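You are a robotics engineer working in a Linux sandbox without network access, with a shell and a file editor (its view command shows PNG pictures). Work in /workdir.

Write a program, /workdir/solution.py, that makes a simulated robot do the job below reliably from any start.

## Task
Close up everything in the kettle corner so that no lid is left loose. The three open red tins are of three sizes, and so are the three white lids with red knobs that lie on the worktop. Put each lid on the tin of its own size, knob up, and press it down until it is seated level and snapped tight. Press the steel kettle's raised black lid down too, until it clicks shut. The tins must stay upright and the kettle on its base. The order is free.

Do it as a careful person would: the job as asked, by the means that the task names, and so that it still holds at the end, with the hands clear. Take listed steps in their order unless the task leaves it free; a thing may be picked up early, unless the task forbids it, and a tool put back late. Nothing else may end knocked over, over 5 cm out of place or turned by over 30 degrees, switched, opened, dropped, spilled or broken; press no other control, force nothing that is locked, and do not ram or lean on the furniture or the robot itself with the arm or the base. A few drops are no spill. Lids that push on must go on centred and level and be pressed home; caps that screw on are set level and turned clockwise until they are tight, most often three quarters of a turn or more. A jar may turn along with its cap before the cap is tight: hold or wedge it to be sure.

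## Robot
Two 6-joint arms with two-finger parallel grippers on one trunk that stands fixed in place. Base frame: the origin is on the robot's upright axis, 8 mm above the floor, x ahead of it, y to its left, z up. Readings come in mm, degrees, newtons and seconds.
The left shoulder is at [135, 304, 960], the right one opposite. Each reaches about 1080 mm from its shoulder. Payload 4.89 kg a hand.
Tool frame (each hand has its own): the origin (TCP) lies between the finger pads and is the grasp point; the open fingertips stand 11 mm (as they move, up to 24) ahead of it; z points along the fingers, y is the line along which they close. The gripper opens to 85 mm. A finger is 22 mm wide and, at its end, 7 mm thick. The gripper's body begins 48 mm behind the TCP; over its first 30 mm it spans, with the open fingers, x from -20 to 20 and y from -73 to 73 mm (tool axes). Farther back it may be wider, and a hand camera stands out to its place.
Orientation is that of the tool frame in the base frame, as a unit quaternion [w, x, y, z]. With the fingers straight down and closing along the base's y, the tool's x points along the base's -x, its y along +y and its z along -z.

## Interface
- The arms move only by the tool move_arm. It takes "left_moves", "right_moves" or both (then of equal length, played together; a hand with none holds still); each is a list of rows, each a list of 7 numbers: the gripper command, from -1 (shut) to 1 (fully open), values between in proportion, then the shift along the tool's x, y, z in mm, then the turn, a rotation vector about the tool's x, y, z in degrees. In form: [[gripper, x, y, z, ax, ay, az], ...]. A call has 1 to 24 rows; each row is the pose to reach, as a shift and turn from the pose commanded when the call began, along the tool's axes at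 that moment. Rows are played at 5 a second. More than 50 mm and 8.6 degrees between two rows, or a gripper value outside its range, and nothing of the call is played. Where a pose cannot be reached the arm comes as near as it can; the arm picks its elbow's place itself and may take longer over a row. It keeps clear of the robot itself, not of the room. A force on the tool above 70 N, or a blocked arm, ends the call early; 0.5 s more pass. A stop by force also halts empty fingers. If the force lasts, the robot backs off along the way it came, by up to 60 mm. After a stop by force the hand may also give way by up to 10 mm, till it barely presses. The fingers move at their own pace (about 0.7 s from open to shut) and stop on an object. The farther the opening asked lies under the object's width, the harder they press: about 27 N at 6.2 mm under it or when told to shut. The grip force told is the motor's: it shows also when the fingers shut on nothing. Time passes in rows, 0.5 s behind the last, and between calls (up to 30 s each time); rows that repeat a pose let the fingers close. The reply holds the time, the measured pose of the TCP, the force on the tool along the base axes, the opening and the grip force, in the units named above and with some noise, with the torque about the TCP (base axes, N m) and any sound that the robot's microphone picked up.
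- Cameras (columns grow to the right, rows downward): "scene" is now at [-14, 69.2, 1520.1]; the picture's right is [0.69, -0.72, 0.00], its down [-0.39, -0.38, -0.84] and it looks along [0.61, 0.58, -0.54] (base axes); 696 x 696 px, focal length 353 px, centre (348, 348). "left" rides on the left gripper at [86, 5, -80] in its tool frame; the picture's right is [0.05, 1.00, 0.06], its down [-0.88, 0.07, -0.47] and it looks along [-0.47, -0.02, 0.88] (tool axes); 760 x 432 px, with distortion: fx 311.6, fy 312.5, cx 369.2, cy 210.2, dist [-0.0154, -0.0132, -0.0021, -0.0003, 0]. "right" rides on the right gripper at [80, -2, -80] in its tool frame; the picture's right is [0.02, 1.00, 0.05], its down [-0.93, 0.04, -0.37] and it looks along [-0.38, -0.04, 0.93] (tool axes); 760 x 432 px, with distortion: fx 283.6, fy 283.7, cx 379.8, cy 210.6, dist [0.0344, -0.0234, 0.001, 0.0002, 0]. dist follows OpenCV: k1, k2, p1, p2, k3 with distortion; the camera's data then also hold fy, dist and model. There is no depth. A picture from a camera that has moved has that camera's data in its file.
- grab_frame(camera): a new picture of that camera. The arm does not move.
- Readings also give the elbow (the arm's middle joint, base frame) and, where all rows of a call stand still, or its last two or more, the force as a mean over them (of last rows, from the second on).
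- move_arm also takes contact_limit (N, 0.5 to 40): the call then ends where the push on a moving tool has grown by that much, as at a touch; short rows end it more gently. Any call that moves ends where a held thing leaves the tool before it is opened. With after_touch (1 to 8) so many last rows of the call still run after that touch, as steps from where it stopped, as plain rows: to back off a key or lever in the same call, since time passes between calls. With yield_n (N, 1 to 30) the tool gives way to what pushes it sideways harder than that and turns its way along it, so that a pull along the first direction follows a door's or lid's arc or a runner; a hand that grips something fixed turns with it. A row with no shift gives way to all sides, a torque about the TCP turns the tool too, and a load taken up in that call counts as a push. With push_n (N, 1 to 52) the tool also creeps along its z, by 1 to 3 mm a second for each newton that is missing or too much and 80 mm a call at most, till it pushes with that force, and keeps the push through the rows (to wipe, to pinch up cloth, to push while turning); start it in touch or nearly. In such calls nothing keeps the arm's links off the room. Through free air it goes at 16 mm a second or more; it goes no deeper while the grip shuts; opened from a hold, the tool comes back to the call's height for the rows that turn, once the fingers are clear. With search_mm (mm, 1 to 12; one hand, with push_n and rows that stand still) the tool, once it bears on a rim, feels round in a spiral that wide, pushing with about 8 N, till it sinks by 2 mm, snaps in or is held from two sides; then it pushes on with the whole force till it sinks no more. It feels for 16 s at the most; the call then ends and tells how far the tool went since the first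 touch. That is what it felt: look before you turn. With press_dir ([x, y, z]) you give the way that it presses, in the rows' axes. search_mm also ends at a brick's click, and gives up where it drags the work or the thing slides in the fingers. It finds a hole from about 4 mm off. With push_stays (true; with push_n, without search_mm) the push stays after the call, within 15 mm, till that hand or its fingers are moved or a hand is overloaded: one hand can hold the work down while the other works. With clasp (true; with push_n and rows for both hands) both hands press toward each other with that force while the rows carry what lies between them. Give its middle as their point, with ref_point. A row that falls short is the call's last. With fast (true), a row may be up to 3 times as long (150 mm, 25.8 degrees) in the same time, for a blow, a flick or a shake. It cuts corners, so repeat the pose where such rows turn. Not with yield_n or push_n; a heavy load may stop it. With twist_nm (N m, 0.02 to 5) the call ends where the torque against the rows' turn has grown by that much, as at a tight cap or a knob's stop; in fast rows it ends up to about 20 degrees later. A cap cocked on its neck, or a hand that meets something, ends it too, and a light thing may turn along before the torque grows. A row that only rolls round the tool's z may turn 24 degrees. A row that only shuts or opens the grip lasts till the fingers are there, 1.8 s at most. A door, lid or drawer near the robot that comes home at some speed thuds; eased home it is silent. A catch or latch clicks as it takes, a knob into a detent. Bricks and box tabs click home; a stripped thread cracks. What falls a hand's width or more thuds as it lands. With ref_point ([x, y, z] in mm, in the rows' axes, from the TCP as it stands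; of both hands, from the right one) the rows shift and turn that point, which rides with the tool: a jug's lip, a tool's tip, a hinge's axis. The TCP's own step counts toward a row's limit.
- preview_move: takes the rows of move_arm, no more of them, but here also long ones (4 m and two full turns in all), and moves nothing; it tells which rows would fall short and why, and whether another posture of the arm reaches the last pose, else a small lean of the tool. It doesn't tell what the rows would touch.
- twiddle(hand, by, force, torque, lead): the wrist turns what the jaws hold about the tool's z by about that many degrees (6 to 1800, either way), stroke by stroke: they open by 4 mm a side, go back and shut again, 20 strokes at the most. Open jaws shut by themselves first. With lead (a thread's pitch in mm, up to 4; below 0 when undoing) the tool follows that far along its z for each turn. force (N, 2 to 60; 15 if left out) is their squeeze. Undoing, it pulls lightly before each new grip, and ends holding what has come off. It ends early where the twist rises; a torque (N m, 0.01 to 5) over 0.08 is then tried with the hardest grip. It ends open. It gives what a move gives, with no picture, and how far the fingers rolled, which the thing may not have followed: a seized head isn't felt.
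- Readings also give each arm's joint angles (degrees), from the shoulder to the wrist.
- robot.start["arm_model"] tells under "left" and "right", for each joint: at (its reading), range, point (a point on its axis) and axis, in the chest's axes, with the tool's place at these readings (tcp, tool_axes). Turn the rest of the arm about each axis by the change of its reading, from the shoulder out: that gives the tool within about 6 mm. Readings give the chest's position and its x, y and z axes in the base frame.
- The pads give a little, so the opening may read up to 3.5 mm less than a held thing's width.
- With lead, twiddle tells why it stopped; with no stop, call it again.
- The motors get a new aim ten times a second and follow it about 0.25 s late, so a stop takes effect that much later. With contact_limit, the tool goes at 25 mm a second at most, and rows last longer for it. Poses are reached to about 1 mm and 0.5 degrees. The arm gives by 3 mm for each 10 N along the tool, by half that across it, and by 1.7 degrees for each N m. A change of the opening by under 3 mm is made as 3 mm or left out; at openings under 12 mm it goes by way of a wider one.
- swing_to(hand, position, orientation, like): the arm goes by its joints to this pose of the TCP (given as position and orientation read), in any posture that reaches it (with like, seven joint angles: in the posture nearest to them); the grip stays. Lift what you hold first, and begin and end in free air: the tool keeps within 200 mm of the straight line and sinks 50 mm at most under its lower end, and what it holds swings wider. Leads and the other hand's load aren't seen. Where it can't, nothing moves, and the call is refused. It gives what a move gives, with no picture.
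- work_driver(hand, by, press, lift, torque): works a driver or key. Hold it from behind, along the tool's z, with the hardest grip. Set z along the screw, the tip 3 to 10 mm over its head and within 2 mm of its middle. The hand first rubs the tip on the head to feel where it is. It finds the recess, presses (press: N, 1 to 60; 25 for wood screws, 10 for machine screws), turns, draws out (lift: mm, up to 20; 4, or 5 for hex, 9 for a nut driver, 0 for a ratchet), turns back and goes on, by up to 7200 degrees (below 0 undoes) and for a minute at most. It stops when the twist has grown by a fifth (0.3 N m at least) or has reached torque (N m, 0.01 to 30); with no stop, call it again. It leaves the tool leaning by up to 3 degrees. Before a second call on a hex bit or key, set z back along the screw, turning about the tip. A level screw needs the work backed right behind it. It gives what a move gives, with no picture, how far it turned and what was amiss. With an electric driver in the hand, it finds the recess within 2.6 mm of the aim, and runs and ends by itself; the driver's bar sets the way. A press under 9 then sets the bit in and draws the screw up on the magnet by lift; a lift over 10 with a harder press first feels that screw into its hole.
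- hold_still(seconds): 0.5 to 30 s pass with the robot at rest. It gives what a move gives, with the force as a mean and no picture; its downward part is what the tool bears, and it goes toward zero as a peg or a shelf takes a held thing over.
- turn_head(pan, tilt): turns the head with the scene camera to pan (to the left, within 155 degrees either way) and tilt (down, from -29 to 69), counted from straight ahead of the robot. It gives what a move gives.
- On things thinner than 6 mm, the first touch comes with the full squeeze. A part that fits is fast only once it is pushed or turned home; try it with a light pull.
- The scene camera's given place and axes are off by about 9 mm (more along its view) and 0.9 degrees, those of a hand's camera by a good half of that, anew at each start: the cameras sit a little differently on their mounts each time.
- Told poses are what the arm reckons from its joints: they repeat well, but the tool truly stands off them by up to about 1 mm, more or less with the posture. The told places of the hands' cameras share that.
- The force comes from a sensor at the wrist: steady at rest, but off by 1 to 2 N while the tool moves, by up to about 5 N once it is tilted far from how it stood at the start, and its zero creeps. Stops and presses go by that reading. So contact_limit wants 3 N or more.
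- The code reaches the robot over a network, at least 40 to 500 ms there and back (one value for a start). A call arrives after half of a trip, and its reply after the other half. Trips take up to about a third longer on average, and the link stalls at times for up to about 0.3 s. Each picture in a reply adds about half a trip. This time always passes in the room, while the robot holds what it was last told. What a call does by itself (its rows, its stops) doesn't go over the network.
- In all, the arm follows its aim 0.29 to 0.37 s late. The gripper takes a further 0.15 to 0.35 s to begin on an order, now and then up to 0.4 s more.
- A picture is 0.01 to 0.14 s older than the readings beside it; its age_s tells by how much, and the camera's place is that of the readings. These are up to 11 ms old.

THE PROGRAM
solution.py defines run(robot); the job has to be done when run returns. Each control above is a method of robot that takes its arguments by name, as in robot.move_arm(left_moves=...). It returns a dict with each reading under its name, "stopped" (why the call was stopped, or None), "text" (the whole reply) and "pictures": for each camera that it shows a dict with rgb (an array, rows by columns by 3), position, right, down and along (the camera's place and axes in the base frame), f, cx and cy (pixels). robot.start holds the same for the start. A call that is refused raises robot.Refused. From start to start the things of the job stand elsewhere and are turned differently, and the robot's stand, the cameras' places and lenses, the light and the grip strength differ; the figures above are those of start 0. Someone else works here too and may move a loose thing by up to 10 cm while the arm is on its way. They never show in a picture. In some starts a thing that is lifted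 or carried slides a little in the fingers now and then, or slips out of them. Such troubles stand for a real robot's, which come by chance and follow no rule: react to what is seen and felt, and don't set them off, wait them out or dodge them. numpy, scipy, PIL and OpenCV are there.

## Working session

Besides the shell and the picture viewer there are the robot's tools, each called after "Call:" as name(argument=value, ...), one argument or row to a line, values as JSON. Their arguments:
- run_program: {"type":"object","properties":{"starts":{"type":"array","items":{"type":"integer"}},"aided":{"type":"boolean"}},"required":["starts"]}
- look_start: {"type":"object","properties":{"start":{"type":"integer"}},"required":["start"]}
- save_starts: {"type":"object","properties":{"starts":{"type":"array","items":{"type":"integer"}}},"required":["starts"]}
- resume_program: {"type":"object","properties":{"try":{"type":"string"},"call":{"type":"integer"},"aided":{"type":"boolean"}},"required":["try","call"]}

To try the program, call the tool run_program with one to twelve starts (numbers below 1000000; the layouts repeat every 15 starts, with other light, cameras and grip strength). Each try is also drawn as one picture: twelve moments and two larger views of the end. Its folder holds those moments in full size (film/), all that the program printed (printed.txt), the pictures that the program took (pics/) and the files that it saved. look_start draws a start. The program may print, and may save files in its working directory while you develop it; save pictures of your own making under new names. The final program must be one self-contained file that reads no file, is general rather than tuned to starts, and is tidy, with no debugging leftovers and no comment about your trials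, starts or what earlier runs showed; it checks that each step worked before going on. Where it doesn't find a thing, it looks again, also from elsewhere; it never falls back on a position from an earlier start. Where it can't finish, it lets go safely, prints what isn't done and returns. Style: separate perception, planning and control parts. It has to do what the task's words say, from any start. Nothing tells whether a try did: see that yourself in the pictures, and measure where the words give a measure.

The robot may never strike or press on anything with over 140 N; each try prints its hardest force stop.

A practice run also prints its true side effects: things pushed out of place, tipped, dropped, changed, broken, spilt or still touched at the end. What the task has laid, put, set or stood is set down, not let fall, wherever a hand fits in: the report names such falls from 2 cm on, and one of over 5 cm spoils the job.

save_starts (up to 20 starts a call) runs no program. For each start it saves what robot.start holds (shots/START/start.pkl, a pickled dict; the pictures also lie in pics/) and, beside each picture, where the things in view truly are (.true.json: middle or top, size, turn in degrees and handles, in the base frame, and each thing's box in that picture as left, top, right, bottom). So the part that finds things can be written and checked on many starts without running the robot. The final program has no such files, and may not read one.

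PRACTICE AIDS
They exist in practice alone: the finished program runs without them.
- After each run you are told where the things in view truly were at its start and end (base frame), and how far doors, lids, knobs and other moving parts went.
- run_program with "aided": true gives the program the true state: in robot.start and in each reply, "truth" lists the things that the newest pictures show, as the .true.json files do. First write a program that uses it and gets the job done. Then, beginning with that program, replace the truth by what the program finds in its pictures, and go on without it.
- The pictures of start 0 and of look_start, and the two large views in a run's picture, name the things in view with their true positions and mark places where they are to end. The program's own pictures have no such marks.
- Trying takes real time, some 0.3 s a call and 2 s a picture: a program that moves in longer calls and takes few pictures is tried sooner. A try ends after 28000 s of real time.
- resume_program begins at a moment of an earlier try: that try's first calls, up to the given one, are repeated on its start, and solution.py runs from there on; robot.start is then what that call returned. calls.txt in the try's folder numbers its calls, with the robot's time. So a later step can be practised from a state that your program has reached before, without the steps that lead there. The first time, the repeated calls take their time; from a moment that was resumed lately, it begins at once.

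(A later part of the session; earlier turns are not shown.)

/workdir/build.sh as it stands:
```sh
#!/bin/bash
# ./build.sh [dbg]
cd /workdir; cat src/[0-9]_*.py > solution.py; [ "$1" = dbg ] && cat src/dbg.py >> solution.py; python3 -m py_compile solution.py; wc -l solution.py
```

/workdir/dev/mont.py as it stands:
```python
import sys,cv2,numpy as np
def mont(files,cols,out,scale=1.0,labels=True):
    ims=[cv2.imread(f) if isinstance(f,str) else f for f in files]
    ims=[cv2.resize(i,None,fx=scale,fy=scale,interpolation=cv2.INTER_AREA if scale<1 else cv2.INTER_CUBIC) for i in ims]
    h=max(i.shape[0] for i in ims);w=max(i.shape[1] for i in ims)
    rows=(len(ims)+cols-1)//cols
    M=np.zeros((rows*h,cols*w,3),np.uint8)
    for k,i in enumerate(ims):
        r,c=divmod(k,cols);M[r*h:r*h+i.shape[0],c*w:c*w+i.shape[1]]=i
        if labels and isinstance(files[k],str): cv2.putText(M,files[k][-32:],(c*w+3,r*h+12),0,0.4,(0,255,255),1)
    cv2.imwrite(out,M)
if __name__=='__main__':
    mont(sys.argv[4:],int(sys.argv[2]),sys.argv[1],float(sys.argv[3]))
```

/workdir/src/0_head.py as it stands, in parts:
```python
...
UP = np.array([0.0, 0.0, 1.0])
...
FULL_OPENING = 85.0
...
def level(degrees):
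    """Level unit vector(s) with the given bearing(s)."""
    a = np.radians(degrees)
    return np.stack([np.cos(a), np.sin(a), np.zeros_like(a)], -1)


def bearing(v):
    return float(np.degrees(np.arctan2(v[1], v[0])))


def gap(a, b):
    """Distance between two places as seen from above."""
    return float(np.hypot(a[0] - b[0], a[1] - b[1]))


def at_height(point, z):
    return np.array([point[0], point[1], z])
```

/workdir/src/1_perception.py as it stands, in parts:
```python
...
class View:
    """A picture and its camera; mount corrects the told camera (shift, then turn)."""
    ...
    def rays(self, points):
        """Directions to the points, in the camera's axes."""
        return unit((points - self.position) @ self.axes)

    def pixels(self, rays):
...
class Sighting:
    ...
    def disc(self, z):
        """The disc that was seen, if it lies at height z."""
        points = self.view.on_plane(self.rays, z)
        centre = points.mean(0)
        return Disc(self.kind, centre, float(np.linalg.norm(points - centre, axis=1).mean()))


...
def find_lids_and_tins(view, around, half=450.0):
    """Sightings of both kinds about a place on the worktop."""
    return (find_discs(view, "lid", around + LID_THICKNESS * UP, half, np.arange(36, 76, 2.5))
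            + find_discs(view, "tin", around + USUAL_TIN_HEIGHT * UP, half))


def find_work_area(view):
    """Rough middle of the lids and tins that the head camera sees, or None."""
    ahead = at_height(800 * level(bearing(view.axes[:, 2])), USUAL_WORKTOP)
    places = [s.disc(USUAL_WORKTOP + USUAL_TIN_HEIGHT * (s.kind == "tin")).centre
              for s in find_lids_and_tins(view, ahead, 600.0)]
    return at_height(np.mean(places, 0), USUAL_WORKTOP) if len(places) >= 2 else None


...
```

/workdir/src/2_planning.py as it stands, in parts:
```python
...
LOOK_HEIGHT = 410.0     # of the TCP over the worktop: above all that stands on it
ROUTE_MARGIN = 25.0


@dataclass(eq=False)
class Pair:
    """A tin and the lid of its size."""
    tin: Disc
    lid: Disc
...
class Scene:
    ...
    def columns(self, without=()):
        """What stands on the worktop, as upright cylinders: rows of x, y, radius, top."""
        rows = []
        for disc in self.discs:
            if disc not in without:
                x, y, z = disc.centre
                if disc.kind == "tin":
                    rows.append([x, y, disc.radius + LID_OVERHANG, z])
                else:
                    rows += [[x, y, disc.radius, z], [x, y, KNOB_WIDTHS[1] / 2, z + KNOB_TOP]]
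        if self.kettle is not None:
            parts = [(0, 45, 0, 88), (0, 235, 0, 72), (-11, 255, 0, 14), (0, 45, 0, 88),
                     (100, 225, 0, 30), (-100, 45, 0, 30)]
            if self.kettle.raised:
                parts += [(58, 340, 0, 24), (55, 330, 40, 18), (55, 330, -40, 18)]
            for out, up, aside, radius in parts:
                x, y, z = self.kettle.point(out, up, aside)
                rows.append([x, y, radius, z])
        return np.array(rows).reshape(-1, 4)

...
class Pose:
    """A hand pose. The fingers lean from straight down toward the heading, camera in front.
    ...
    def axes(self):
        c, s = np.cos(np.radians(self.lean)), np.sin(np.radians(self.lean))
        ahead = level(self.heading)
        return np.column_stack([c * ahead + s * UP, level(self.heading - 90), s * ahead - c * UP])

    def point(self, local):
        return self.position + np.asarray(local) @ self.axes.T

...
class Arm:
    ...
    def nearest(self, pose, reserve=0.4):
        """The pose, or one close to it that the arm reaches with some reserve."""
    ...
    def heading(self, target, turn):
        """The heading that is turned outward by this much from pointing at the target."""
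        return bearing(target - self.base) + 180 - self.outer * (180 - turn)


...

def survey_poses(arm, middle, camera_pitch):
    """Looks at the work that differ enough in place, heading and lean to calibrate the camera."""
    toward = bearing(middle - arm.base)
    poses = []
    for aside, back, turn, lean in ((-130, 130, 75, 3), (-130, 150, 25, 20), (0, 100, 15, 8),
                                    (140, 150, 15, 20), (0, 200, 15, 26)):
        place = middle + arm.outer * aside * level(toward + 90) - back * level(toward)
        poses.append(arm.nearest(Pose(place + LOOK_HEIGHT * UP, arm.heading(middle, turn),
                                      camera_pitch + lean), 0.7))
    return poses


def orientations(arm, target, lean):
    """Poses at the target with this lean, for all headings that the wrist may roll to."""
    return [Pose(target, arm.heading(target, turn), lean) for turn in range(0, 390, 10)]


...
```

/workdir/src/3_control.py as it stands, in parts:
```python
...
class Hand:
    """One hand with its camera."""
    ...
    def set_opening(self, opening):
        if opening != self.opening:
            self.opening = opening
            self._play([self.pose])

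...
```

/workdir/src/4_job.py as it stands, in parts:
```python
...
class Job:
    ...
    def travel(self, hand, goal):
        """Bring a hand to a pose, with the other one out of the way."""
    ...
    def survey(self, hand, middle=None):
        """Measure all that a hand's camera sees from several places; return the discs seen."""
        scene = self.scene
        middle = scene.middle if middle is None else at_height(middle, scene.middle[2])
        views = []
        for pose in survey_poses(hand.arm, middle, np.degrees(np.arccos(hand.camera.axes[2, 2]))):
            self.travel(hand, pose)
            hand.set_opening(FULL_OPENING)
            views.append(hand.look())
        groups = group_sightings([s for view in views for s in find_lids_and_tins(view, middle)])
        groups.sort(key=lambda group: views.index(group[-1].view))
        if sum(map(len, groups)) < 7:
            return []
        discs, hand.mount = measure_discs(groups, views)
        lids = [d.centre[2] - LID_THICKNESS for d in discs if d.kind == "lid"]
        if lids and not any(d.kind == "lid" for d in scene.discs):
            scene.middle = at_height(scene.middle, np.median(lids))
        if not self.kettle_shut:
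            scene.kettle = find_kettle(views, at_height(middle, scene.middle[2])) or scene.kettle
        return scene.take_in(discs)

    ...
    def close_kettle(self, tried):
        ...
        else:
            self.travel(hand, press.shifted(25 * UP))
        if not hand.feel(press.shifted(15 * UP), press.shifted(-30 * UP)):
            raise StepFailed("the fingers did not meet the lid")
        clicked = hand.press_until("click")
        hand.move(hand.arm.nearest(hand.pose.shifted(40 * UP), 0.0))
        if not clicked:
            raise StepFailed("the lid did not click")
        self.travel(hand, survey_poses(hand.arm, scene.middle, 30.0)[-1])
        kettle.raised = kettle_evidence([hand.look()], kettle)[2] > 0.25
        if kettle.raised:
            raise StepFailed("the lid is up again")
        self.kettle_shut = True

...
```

View /tmp/m.png

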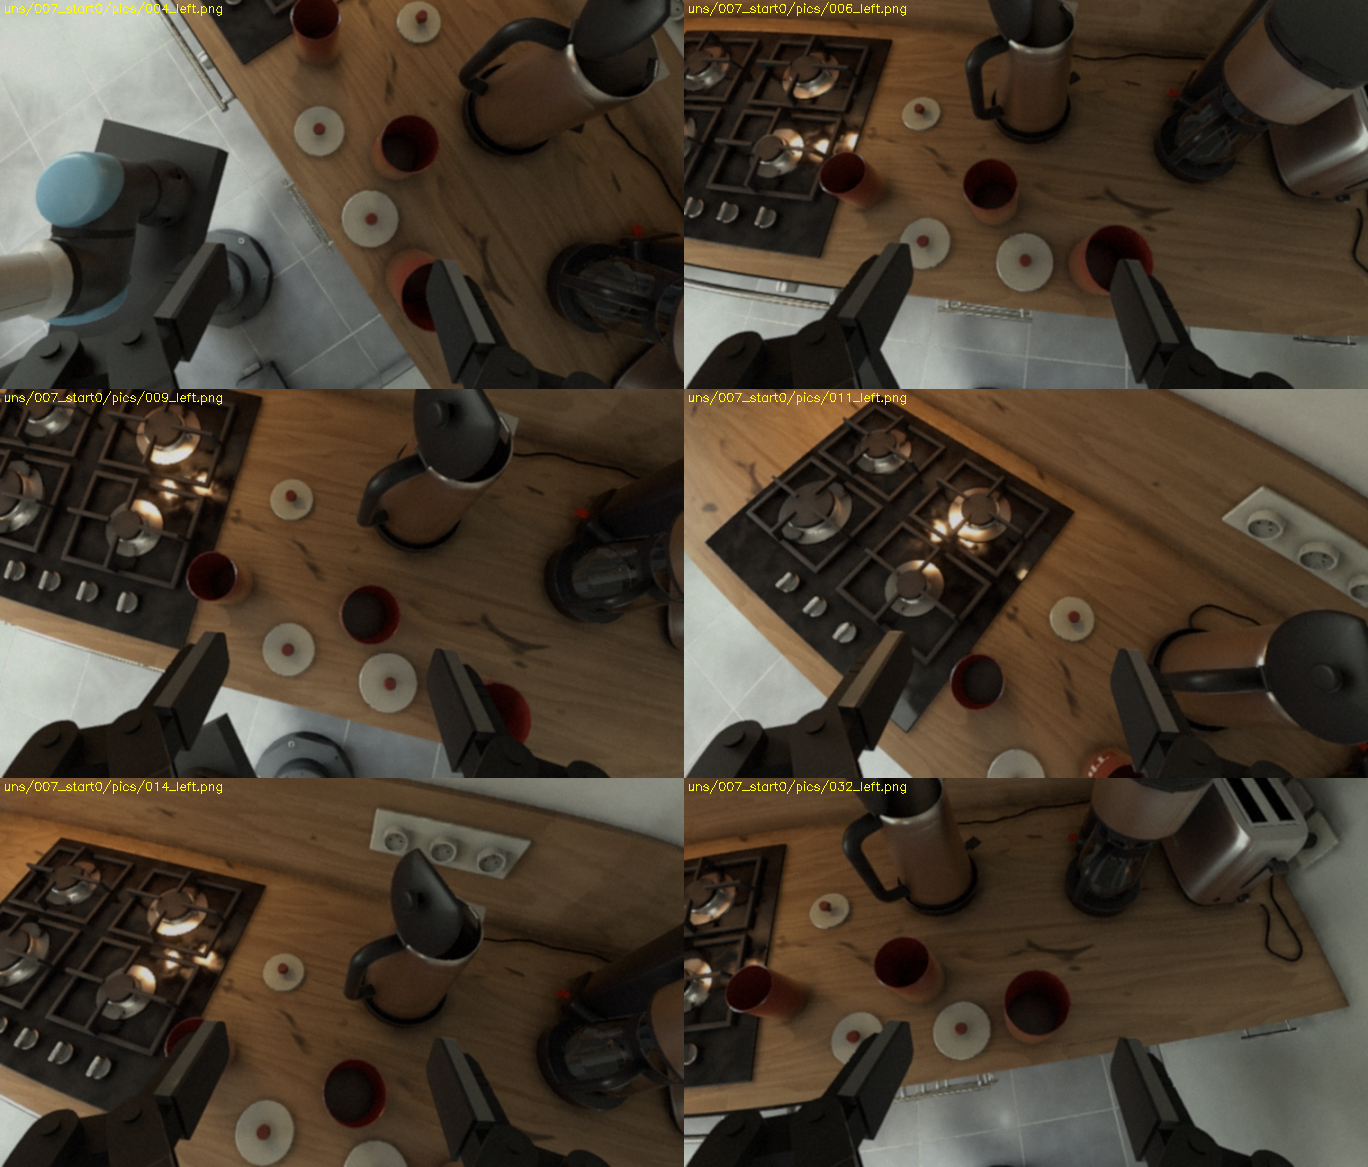

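```bash
cd /workdir && cat > dev/lib.py <<'E'
import sys,pickle,glob,types,cv2,numpy as np
src=''.join(open(f).read() for f in sorted(glob.glob('/workdir/src/[0-9]_*.py')))
S=types.ModuleType('S'); sys.modules['S']=S; exec(compile(src,'S','exec'),S.__dict__)
np.set_printoptions(precision=1,suppress=True,linewidth=200)
def load(run):
    D=pickle.load(open(f'/workdir/runs/{run}/data.pkl','rb'))
    for d in D: d['pic']['rgb']=cv2.imdecode(d['pic']['rgb'],1)
    return D
E
python3 - <<'E'
import sys; sys.path.insert(0,'dev')
from lib import *
D=load('007_start0')
for i in range(15):
    v=S.View(D[i]['pic'])
    print(i,[(s.kind,s.disc(1006 if s.kind=='tin' else 906).centre[:2].round(),round(s.disc(1006 if s.kind=='tin' else 906).radius,1)) for s in S.find_lids_and_tins(v,np.array([480,620,901.]))])
E
python3 dev/mont.py /tmp/m.png 2 0.7 runs/007_start0/pics/0{30,35,37,40}_left.png
```

```text
0 [('lid', array([519., 486.]), 52.2), ('lid', array([386., 621.]), 47.2), ('lid', array([519., 875.]), 42.0), ('tin', array([538., 611.]), 42.6), ('tin', array([348., 772.]), 35.7)]
1 [('lid', array([519., 485.]), 52.1), ('lid', array([519., 877.]), 42.5), ('lid', array([386., 621.]), 47.3), ('tin', array([538., 611.]), 42.7), ('tin', array([347., 771.]), 36.1)]
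2 [('lid', array([520., 485.]), 52.0), ('lid', array([521., 876.]), 42.2), ('lid', array([387., 620.]), 47.2), ('tin', array([539., 610.]), 42.9), ('tin', array([350., 775.]), 36.1)]
3 [('lid', array([522., 872.]), 42.1), ('tin', array([349., 777.]), 36.4)]
4 [('lid', array([520., 874.]), 42.1), ('lid', array([387., 618.]), 47.2), ('tin', array([538., 608.]), 42.8)]
5 [('lid', array([519., 485.]), 52.2), ('lid', array([387., 620.]), 47.1), ('lid', array([520., 874.]), 41.8), ('tin', array([347., 773.]), 35.9)]
6 [('lid', array([520., 484.]), 52.2), ('lid', array([520., 875.]), 42.2), ('lid', array([387., 620.]), 47.2), ('tin', array([348., 772.]), 35.8), ('tin', array([539., 609.]), 42.8)]
7 [('lid', array([522., 873.]), 42.2), ('lid', array([389., 619.]), 47.1), ('tin', array([349., 777.]), 36.4)]
8 []
9 [('lid', array([521., 872.]), 42.1), ('tin', array([349., 775.]), 36.4)]
10 [('lid', array([518., 486.]), 52.1), ('lid', array([385., 623.]), 47.2), ('tin', array([537., 613.]), 42.5), ('tin', array([624., 403.]), 49.8)]
11 [('lid', array([518., 486.]), 52.4), ('lid', array([518., 880.]), 42.5), ('lid', array([384., 623.]), 47.0), ('tin', array([537., 613.]), 42.8), ('tin', array([347., 770.]), 36.0), ('tin', array([625., 403.]), 49.8)]
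12 [('lid', array([519., 485.]), 52.1), ('lid', array([519., 877.]), 42.3), ('tin', array([350., 772.]), 36.0), ('tin', array([538., 610.]), 42.9)]
13 [('lid', array([520., 874.]), 42.2), ('lid', array([387., 619.]), 47.1), ('tin', array([538., 609.]), 42.8)]
14 [('lid', array([519., 484.]), 52.1), ('lid', array([518., 876.]), 42.4), ('tin', array([348., 770.]), 36.1), ('tin', array([537., 610.]), 42.8)]
```

View /tmp/m.png

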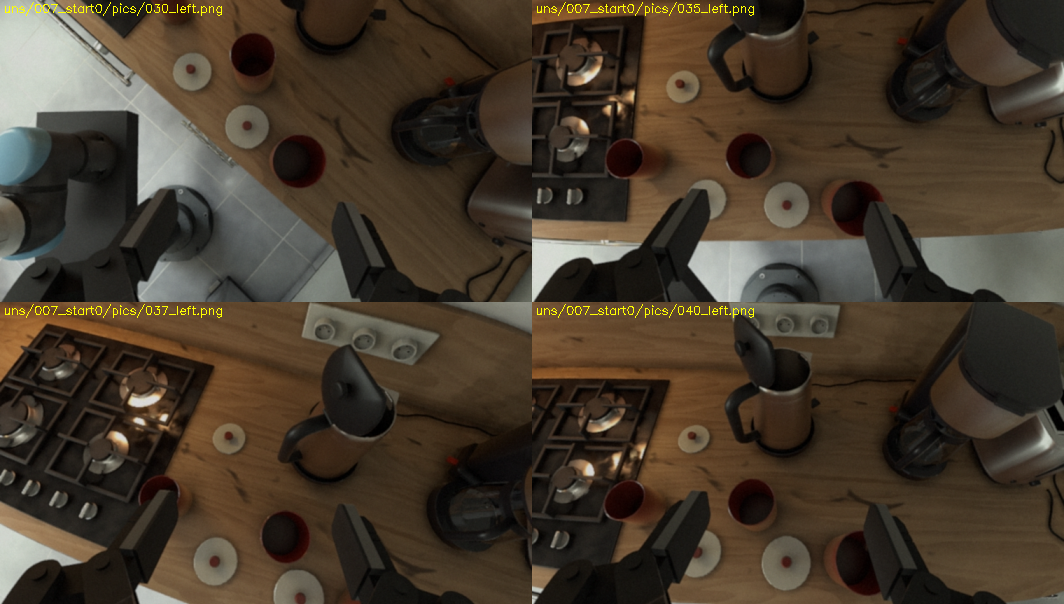

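```bash
cd /workdir && ls shots/0 shots/0/pics; python3 - <<'E'
import json,glob
for s in range(20):
    T={}
    for f in glob.glob(f'/workdir/shots/{s}/pics/*.true.json'):
        j=json.load(open(f))
        L=j if isinstance(j,list) else j.get('things',j)
        for t in L: T[t['name']]=t
    print(s,{k.replace(' tin','').replace('steel ',''):[int(x) for x in t['centre'][:2]] for k,t in sorted(T.items()) if 'kettle lid' not in k})
E
```

```text
shots/0:
pics
start.pkl

shots/0/pics:
000_left.json
000_left.png
000_left.true.json
000_right.json
000_right.png
000_right.true.json
000_scene.json
000_scene.png
000_scene.true.json
0 {'salt': [347, 777], 'sugar': [621, 402], 'sugar lid': [520, 484], 'tea': [538, 609], 'tea lid': [389, 619]}
1 {'salt': [742, 126], 'sugar': [707, -405], 'tea': [803, -118]}
2 {'salt': [800, 173], 'sugar': [657, -371], 'tea': [823, -69]}
3 {'salt': [411, 761], 'sugar': [671, 396], 'tea': [607, 541]}
4 {'salt': [874, 361], 'sugar': [764, -204], 'tea': [834, 166]}
5 {'salt': [719, -337], 'sugar': [408, -673], 'tea': [587, -547]}
6 {'salt': [872, 95], 'sugar': [729, -422], 'tea': [845, -126]}
7 {'salt': [826, 204], 'sugar': [701, -258], 'tea': [824, -39]}
8 {'salt': [684, 111], 'sugar': [722, -300], 'tea': [807, -156]}
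9 {'salt': [813, 167], 'sugar': [699, -393], 'tea': [804, 17]}
10 {'salt': [901, 126], 'sugar': [698, -419], 'tea': [808, -90]}
11 {'salt': [437, 789], 'sugar': [640, 341], 'sugar lid': [500, 470], 'tea': [311, 689], 'tea lid': [388, 580]}
12 {'salt': [831, 138], 'sugar': [709, -276], 'tea': [806, -38]}
13 {'salt': [827, 128], 'sugar': [625, -410], 'tea': [815, -96]}
14 {'salt': [667, 145], 'sugar': [719, -335], 'tea': [817, -77]}
15 {'salt': [347, 777], 'sugar': [621, 402], 'tea': [538, 609], 'tea lid': [389, 619]}
16 {'salt': [742, 127], 'sugar': [707, -405], 'tea': [803, -117]}
17 {'salt': [800, 173], 'sugar': [657, -371], 'tea': [823, -69]}
18 {'salt': [411, 761], 'sugar': [671, 396], 'tea': [607, 541]}
19 {'salt': [874, 361], 'sugar': [764, -204], 'tea': [834, 166]}
```

```bash
cd /workdir && ls runs; python3 - <<'E'
import pickle,glob
for f in sorted(glob.glob('/workdir/runs/00[56]*/data.pkl'))[:1]:
    D=pickle.load(open(f,'rb')); print(f,type(D),(D.keys() if isinstance(D,dict) else [(type(x), x.keys() if isinstance(x,dict) else len(x)) for x in D[:2]]))
E
```

```text
002_start1
003_start1
004_start1
005_start0
005_start2
006_start10
006_start11
006_start18
006_start3
006_start4
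006_start5
006_start6
006_start9
007_start0
007_start6
/workdir/runs/005_start0/data.pkl <class 'list'> [(<class 'dict'>, dict_keys(['tag', 'cam', 'pic', 'truth', 'now', 'read'])), (<class 'dict'>, dict_keys(['tag', 'cam', 'pic', 'truth', 'now', 'read']))]
```

```bash
cd /workdir && python3 - <<'E'
import re
p='/workdir/src/2_planning.py'
s=open(p).read()
a=s.index('def survey_poses'); b=s.index('def orientations')
s=s[:a]+'''def looking_at(arm, camera, pose, target):
    """A pose near the given one, leaning so that the target shows well clear of the fingers."""
    for _ in range(4):
        _, down, along = camera.rays((target - pose.position) @ pose.axes)
        lean = pose.lean - np.degrees(np.arctan2(down, along)) - 12
        pose = arm.nearest(replace(pose, lean=np.clip(lean, 0, 60)), 0.7)
    return pose


def survey_poses(arm, camera, middle):
    """Looks at the work that differ enough in place, heading and lean to calibrate the camera."""
    toward = bearing(middle - arm.base)
    ahead, outward = level(toward), arm.outer * level(toward + 90)
    poses = []
    for aside, back, turn, beyond in SURVEY:
        place = middle + aside * outward - back * ahead + LOOK_HEIGHT * UP
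        poses.append(looking_at(arm, camera, Pose(place, arm.heading(middle, turn), 30.0),
                                middle + beyond * ahead))
    return poses


'''+s[b:]
s=s.replace('''ROUTE_MARGIN = 25.0
''','''ROUTE_MARGIN = 25.0

# The looks of a survey: how far aside and back from the middle of the work the hand is,
# how far it is turned, and how far beyond the middle its camera aims.
SURVEY = ((-130, 60, 75, 0), (-150, 170, 20, 40), (0, 40, 15, 60), (150, 170, 15, 40),
          (0, 280, 15, 150))
''')
s=s.replace("(-11, 255, 0, 14), (0, 45, 0, 88),\n                     (100, 225, 0, 30), (-100, 45, 0, 30)]","(-11, 255, 0, 14), (100, 225, 0, 30),\n                     (-100, 45, 0, 30)]")
open(p,'w').write(s)
E
cat > dev/cover.py <<'E'
import sys; sys.path.insert(0,'/workdir/dev')
from lib import *
import json
L=[]
full={}
for f in sorted(glob.glob('/workdir/runs/00[56]*/data.pkl')):
    s=int(f.split('start')[1].split('/')[0])%15
    T={}
    for d in pickle.load(open(f,'rb')):
        tt=d['truth']; tt=tt.values() if isinstance(tt,dict) else tt
        for t in tt: T.setdefault(t['name'],t)
    full[s]=T
for s in range(20):
    st=pickle.load(open(f'/workdir/shots/{s}/start.pkl','rb'))
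    T={}
    for f in glob.glob(f'/workdir/shots/{s}/pics/*.true.json'):
        j=json.load(open(f)); 
        for t in (j if isinstance(j,list) else j['things']): T[t['name']]=t
    T={**full.get(s%15,{}),**T}
    mid=S.find_work_area(S.View(st['pictures']['scene']))
    rb=types.SimpleNamespace(start=st)
    h=min((S.Hand(rb,x) for x in('left','right')),key=lambda h:S.gap(h.arm.base,mid))
    discs=[]
    for k,t in T.items():
        if k.endswith('tin'): discs.append(('tin',np.array([*t['centre'][:2],t['foot_top_z'][1]]),t['size'][0]/2))
        elif k.endswith('tin lid'): discs.append(('lid',np.array([*t['centre'][:2],t['centre'][2]-9.5]),t['size'][0]/2))
    ket=np.array(T['steel kettle']['centre']) if 'steel kettle' in T else None
    L.append((s,h,mid,discs,ket))
ring=S.level(np.arange(0,360,30.))
def vis(cam,pose,pts):
    loc=(pts-pose.position)@pose.axes
    px=cam.pixels(cam.rays(loc))
    ok=np.all((px>4)&(px<[755,427]),1)
    tip=cam.position+(loc-cam.position)*(11-cam.position[2])/np.maximum(loc[:,2:]-cam.position[2],1)
    fing=(tip[:,0]<13)&(np.abs(tip[:,1])>40)&(np.abs(tip[:,1])<56+np.maximum(0,11-tip[:,0])*0.9)
    return ok&~fing
def evaluate(SV,show=False):
    S.SURVEY=SV; sc=0
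    for s,h,mid,discs,ket in L:
        P=S.survey_poses(h.arm,h.camera,mid); cam=h.camera
        J=[np.hstack([np.diag(1/np.array([3,3,6,.006,.006,.006])),np.zeros((6,3*len(discs)))]),np.hstack([np.zeros((3*len(discs),6)),np.eye(3*len(discs))/30])]
        cnt=[]
        for i,(k,c,r) in enumerate(discs):
            n=0
            for p in P:
                eye=p.point(cam.position)
                v=vis(cam,p,c+r*ring)
                if k=='lid':
                    for k2,c2,r2 in discs:
                        if k2=='tin':
                            for z in (c2[2],c2[2]-50):
                                q=eye+(c+r*ring-eye)*(z-eye[2])/(c[2]-eye[2]); v&=np.linalg.norm((q-c2)[:,:2],axis=1)>r2
                if v.mean()>0.8:
                    n+=1; A=p.axes@cam.axes; l=(c-eye)@A
                    Pj=np.array([[1,0,-l[0]/l[2]],[0,1,-l[1]/l[2]]])/0.6
                    X=np.array([[0,-l[2],l[1]],[l[2],0,-l[0]],[-l[1],l[0],0]])
                    row=np.zeros((2,6+3*len(discs))); row[:,:3]=-Pj; row[:,3:6]=Pj@X; row[:,6+3*i:9+3*i]=Pj@A.T; J.append(row)
            cnt.append(n)
        J=np.vstack(J); sd=np.sqrt(np.diag(np.linalg.inv(J.T@J)))
        kb=kl=3
        if ket is not None:
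            kb=sum(vis(cam,p,S.at_height(ket,910)+80*ring).mean()>.6 for p in P)
            kl=sum(vis(cam,p,S.at_height(ket,1200)+40*ring).mean()>.5 for p in P)
        c=sum(max(0,3.5-n)**2 for n in cnt)+sd[2]+sd[6:].reshape(-1,3).max(0).sum()+max(0,3-kb)**2+max(0,2-kl)**2
        sc+=c
        if show: print(s,h.side[0],cnt,kb,kl,sd[:3],sd[6:].reshape(-1,3).max(0),[int(p.lean) for p in P])
    return sc/len(L)
if __name__=='__main__':
    print(evaluate(S.SURVEY,True))
E
time python3 dev/cover.py; nproc
```

```text
0 l [5, 4, 1, 5, 4] 3 3 [1.5 1.8 1.9] [ 8.8  2.7 28.6] [26, 36, 18, 0, 26]
1 r [5, 4, 4] 3 3 [1.2 1.8 1.2] [1.  1.1 1.4] [29, 43, 22, 14, 51]
2 r [5, 5, 4, 5, 4] 3 3 [0.9 1.3 1. ] [0.8 0.9 1.4] [32, 43, 25, 20, 54]
3 l [5, 4, 2, 5, 4, 3] 5 0 [1.2 1.7 1.8] [1.2 1.5 3. ] [29, 36, 21, 0, 27]
4 l [5, 3, 4, 5, 5, 1] 4 0 [1.  1.7 1. ] [11.8 10.5 25.5] [21, 35, 15, 5, 43]
5 r [5, 5, 5, 5, 5, 5] 5 0 [0.9 1.4 1.2] [0.9 0.9 1.5] [25, 38, 17, 0, 30]
6 r [5, 5, 4, 5, 5, 5] 4 0 [0.8 1.5 0.8] [0.9 0.8 1.4] [27, 39, 20, 13, 50]
7 l [5, 5, 4] 3 3 [1.2 1.6 1.3] [0.9 1.2 1.5] [29, 38, 27, 15, 51]
8 r [5, 4, 5] 3 3 [1.2 1.8 1.1] [0.8 0.9 1.3] [21, 31, 16, 8, 45]
9 r [5, 5, 5, 4, 5, 5] 5 1 [0.7 1.2 0.9] [0.9 0.8 1.3] [26, 38, 22, 13, 49]
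10 r [5, 5, 4, 5, 5, 4] 5 0 [0.7 1.4 0.8] [1.  0.9 1.5] [24, 38, 17, 8, 45]
11 l [4, 4, 2, 5, 5] 3 3 [1.2 1.9 2.6] [1.  1.2 2.5] [25, 33, 15, 0, 17]
12 r [5, 5, 5] 3 3 [1.  1.6 1.1] [0.8 0.8 1.3] [22, 34, 16, 7, 45]
13 r [5, 5, 5] 3 3 [0.9 1.4 1.1] [0.9 0.9 1.2] [21, 33, 18, 7, 44]
14 r [5, 4, 5] 3 3 [1.1 1.7 1.2] [0.9 1.  1.3] [23, 35, 18, 9, 46]
15 l [4, 5, 1, 5, 4] 3 3 [1.5 1.7 2.3] [ 9.8  3.6 28.1] [30, 38, 21, 0, 24]
16 r [5, 4, 4] 3 3 [1.2 1.8 1.3] [1.  1.2 1.3] [25, 35, 22, 12, 48]
17 r [5, 5, 4, 5, 5] 3 3 [0.9 1.8 0.9] [0.8 0.8 1.3] [20, 31, 19, 7, 43]
18 l [5, 5, 4, 5, 5, 5] 5 1 [1.  1.4 2.1] [0.9 1.1 2.1] [24, 29, 16, 0, 20]
19 l [5, 4, 5, 5, 5, 2] 4 0 [0.8 1.6 0.8] [1.5 1.6 2.5] [30, 41, 22, 18, 53]
13.459354244799442
2
real	0m15.254s
user	0m15.014s
sys	0m0.475s
```

```bash
cd /workdir && python3 dev/mont.py /tmp/m.png 3 0.6 runs/007_start0/pics/0{54,59,61,67,71,73,83,97,99}_left.png
```

```text
(no output)
```

View /tmp/m.png

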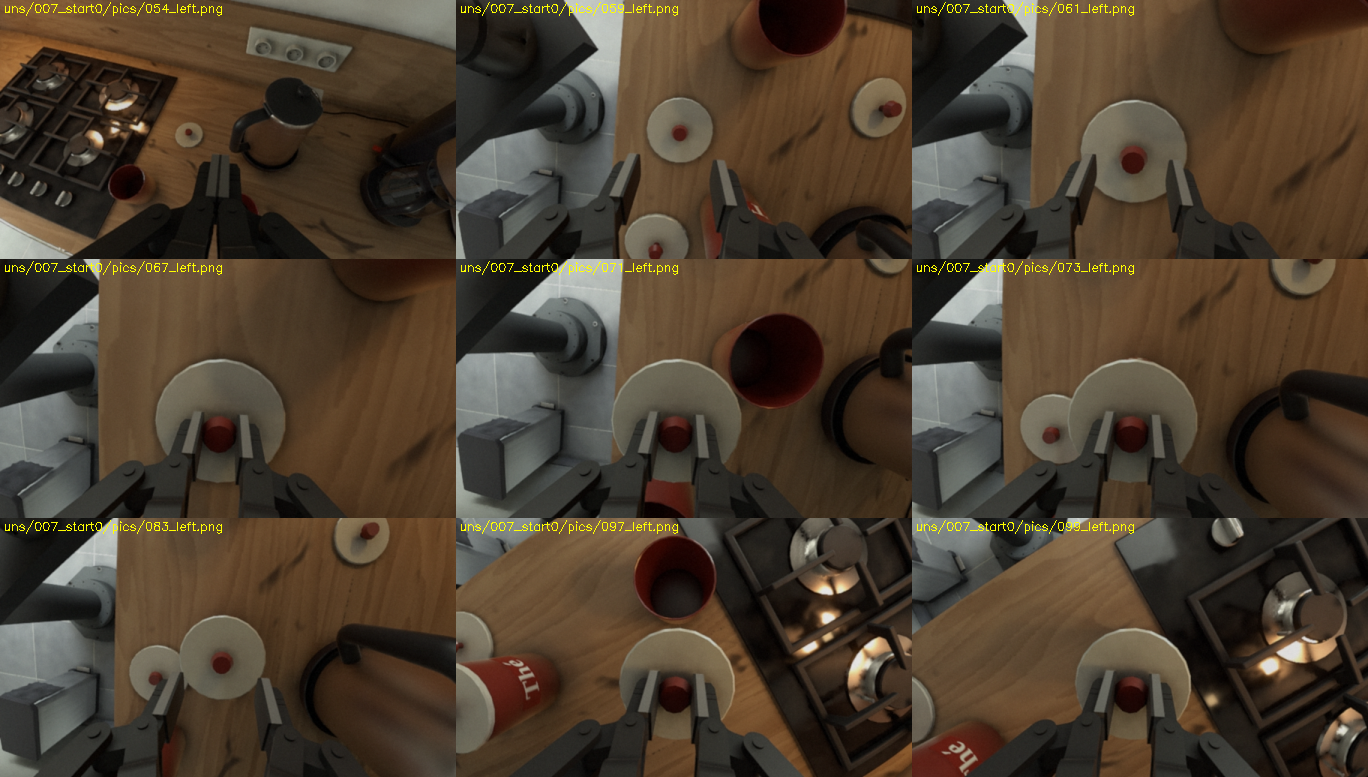

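```bash
cd /workdir && python3 - <<'E'
s=open('dev/cover.py').read()
s=s.replace("    return ok&~fing","""    if SHUT[0]:
        tip=cam.position+(loc-cam.position)*(23.5-cam.position[2])/np.maximum(loc[:,2:]-cam.position[2],1)
        fing=(tip[:,0]<13)&(np.abs(tip[:,1])<11+np.maximum(0,-20-tip[:,0])*1.5)
    return ok&~fing""").replace("ring=S.level","SHUT=[0]\nring=S.level")
s=s[:s.index("if __name__")]+'''if __name__=='__main__':
    import time
    SHUT[0]=int(sys.argv[1]); rng=np.random.default_rng(0)
    x=np.array([(-130, 60, 75, 0), (-150, 170, 20, 40), (-60, 250, 15, 250),(0, 40, 15, 60), (150, 170, 15, 40),(0, 280, 15, 250)]); best=evaluate(x); t=time.time()
    while time.time()-t<500:
        y=x.copy(); i=rng.integers(len(x)); y[i]+=(rng.integers(-3,4,4)*(rng.random(4)<.6))*np.array([20,20,15,40])
        y=np.clip(y,[-220,-40,15,-120],[200,300,90,400])
        c=evaluate(y)
        if c<best: best,x=c,y
    print(x.tolist(),evaluate(x,True))
'''
open('dev/cover.py','w').write(s)
E
export OMP_NUM_THREADS=1 OPENBLAS_NUM_THREADS=1; python3 dev/cover.py 0 > /tmp/c0 & python3 dev/cover.py 1 > /tmp/c1; wait; tail -n1 /tmp/c0; cat /tmp/c1
```

```text
[[-220, -40, 30, 400], [-220, -40, 15, -40], [-200, 300, 15, 400], [80, 20, 15, 100], [200, 20, 90, -120], [60, 300, 45, 400]] 2.8958377268822675
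0 l [6, 5, 5, 4, 5] 3 3 [0.9 1.2 0.8] [0.5 0.6 0.9] [34, 23, 60, 8, 0, 9]
1 r [6, 6, 4] 3 3 [0.9 1.3 0.6] [0.7 0.6 0.8] [33, 26, 60, 20, 0, 53]
2 r [6, 6, 5, 4, 5] 3 3 [0.7 1.2 0.4] [0.6 0.6 0.8] [32, 25, 60, 27, 0, 60]
3 l [6, 5, 5, 5, 4, 4] 5 2 [0.8 1.  0.7] [0.6 0.8 1. ] [34, 23, 58, 13, 0, 9]
4 l [6, 6, 5, 5, 6, 4] 5 2 [0.7 0.9 0.5] [0.7 0.7 1.1] [33, 18, 60, 14, 0, 45]
5 r [6, 6, 6, 5, 4, 6] 6 3 [0.7 0.9 0.5] [0.6 0.5 0.8] [33, 22, 60, 9, 0, 24]
6 r [6, 6, 5, 5, 6, 5] 5 2 [0.7 1.  0.4] [0.7 0.6 0.8] [32, 21, 60, 20, 0, 54]
7 l [6, 6, 5] 3 3 [1.  1.2 0.6] [0.7 0.8 0.9] [33, 25, 60, 29, 0, 57]
8 r [6, 6, 6] 3 3 [0.8 1.2 0.5] [0.6 0.6 0.8] [33, 15, 59, 19, 0, 52]
9 r [6, 6, 6, 5, 5, 6] 6 2 [0.6 0.8 0.4] [0.6 0.6 0.8] [33, 22, 60, 24, 0, 54]
10 r [6, 6, 6, 5, 6, 4] 6 2 [0.6 0.8 0.5] [0.8 0.8 0.9] [31, 22, 60, 16, 0, 48]
11 l [5, 4, 5, 5, 6] 3 3 [0.8 1.1 1. ] [0.7 0.8 0.9] [33, 23, 49, 6, 0, 0]
12 r [6, 6, 6] 3 3 [0.8 1.1 0.6] [0.6 0.7 0.7] [33, 17, 60, 15, 0, 48]
13 r [6, 6, 6] 3 3 [0.7 1.  0.5] [0.6 0.6 0.8] [32, 19, 60, 20, 0, 49]
14 r [6, 6, 6] 3 3 [0.8 1.1 0.6] [0.6 0.6 0.8] [32, 19, 60, 19, 0, 51]
15 l [6, 5, 4, 5, 3] 3 3 [1.  1.3 1. ] [0.6 0.7 1.2] [33, 27, 54, 12, 0, 0]
16 r [6, 6, 5] 3 3 [0.8 1.3 0.6] [0.6 0.7 0.8] [32, 21, 60, 24, 0, 54]
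17 r [6, 6, 5, 6, 5] 3 3 [0.7 1.  0.5] [0.5 0.6 0.8] [32, 19, 59, 21, 0, 49]
18 l [6, 6, 6, 5, 6, 6] 6 2 [0.7 0.8 0.6] [0.5 0.7 0.8] [33, 16, 55, 8, 0, 1]
19 l [6, 4, 5, 5, 6, 2] 5 2 [0.8 1.1 0.5] [1.  1.1 1.7] [33, 23, 60, 20, 0, 58]
[[-220, 100, 75, 40], [-220, 90, 15, -40], [-120, 230, 15, 370], [80, 0, 30, 100], [200, 170, 75, -120], [100, 300, 45, 400]] 2.9335495193806347
```

```bash
cd /workdir && cat > /tmp/e.py <<'E'
import sys; sys.path.insert(0,'/workdir/dev')
from cover import *
SHUT[0]=1
for x in [((170,40,80,-100),(-180,-20,50,200),(-190,100,15,-40),(-140,250,15,330),(60,0,15,100),(20,280,15,330)),
          ((170,40,80,-100),(-190,-20,40,300),(-190,80,15,-40),(-150,280,15,380),(60,0,15,100),(40,280,20,380)),
          ((170,40,80,-100),(-190,0,25,0),(-150,280,15,380),(60,0,15,100),(20,280,20,380))]:
    print(evaluate(x))
evaluate(((170,40,80,-100),(-190,-20,40,300),(-190,80,15,-40),(-150,280,15,380),(60,0,15,100),(40,280,20,380)),True)
E
python3 /tmp/e.py
```

```text
3.8469402403725126
3.572687359110842
4.828952890990266
0 l [6, 6, 3, 5, 3] 3 3 [1.1 1.7 0.8] [0.9 0.8 1.3] [0, 38, 21, 46, 11, 33]
1 r [6, 5, 5] 3 3 [1.  1.3 0.6] [0.7 0.9 0.8] [0, 42, 24, 60, 21, 58]
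2 r [6, 6, 6, 4, 4] 3 3 [0.7 1.3 0.5] [0.6 0.7 1. ] [0, 42, 23, 60, 26, 60]
3 l [6, 6, 4, 3, 5, 5] 5 2 [0.9 1.5 0.7] [0.8 0.9 2.3] [0, 39, 21, 44, 15, 35]
4 l [6, 6, 5, 6, 6, 2] 5 2 [0.8 1.  0.4] [1.  1.2 2. ] [0, 41, 15, 60, 14, 50]
5 r [5, 5, 6, 3, 4, 5] 6 3 [0.8 1.1 0.6] [1.  0.6 1.4] [0, 40, 20, 52, 11, 37]
6 r [6, 6, 5, 6, 6, 5] 5 2 [0.7 1.  0.4] [0.7 0.7 0.9] [0, 42, 19, 60, 20, 58]
7 l [6, 6, 5] 3 3 [1.2 1.3 0.6] [0.7 0.9 0.9] [0, 43, 25, 60, 28, 60]
8 r [6, 5, 6] 3 3 [0.9 1.2 0.6] [0.6 0.8 0.8] [0, 43, 14, 60, 18, 56]
9 r [6, 6, 6, 5, 5, 6] 6 3 [0.7 1.  0.4] [0.7 0.7 0.9] [0, 43, 20, 60, 23, 58]
10 r [6, 6, 6, 6, 5, 5] 6 3 [0.7 0.9 0.4] [0.7 0.7 0.9] [0, 41, 19, 60, 17, 52]
11 l [6, 5, 4, 5, 6] 3 3 [0.9 1.7 1. ] [1.  0.8 1.4] [0, 38, 21, 40, 10, 17]
12 r [6, 5, 6] 3 3 [0.9 1.2 0.6] [0.6 0.8 0.8] [0, 42, 15, 60, 16, 53]
13 r [6, 6, 6] 3 3 [0.7 1.2 0.6] [0.6 0.8 0.8] [0, 43, 18, 60, 20, 53]
14 r [6, 5, 6] 3 3 [0.9 1.3 0.6] [0.6 0.8 0.8] [0, 42, 18, 60, 19, 55]
15 l [5, 6, 3, 4, 3] 3 3 [1.3 1.8 1.2] [1.2 0.9 1.5] [0, 37, 25, 42, 15, 27]
16 r [6, 5, 6] 3 3 [0.8 1.3 0.6] [0.6 0.9 0.8] [0, 43, 20, 60, 23, 58]
17 r [6, 6, 6, 6, 4] 3 3 [0.7 1.1 0.5] [0.6 0.7 1.1] [0, 42, 17, 60, 20, 53]
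18 l [6, 6, 5, 5, 5, 6] 6 3 [0.8 1.3 0.6] [0.8 0.8 1.3] [0, 38, 14, 42, 10, 28]
19 l [6, 5, 6, 6, 5, 3] 5 2 [0.7 1.  0.4] [1.  1.2 1.7] [0, 42, 20, 60, 21, 60]
```

```bash
cd /workdir && python3 - <<'E'
p='/workdir/src/2_planning.py'
s=open(p).read()
a=s.index('SURVEY = '); b=s.index('\n\n\n',a)
s=s[:a]+'''SURVEY = ((170, 40, 80, -100), (60, 0, 15, 100), (-190, -20, 40, 300), (-190, 80, 15, -40),
          (-150, 280, 15, 380), (40, 280, 20, 380))'''+s[b:]
open(p,'w').write(s)
p='/workdir/src/4_job.py'
s=open(p).read()
s=s.replace('''        for pose in survey_poses(hand.arm, middle, np.degrees(np.arccos(hand.camera.axes[2, 2]))):
            self.travel(hand, pose)
            hand.set_opening(FULL_OPENING)
''','''        for pose in survey_poses(hand.arm, hand.camera, middle):
            self.travel(hand, pose)
            hand.set_opening(0.0)
''')
s=s.replace("survey_poses(hand.arm, scene.middle, 30.0)[-1]","survey_poses(hand.arm, hand.camera, scene.middle)[-1]")
open(p,'w').write(s)
E
./build.sh dbg
```

```text
1258 solution.py
```

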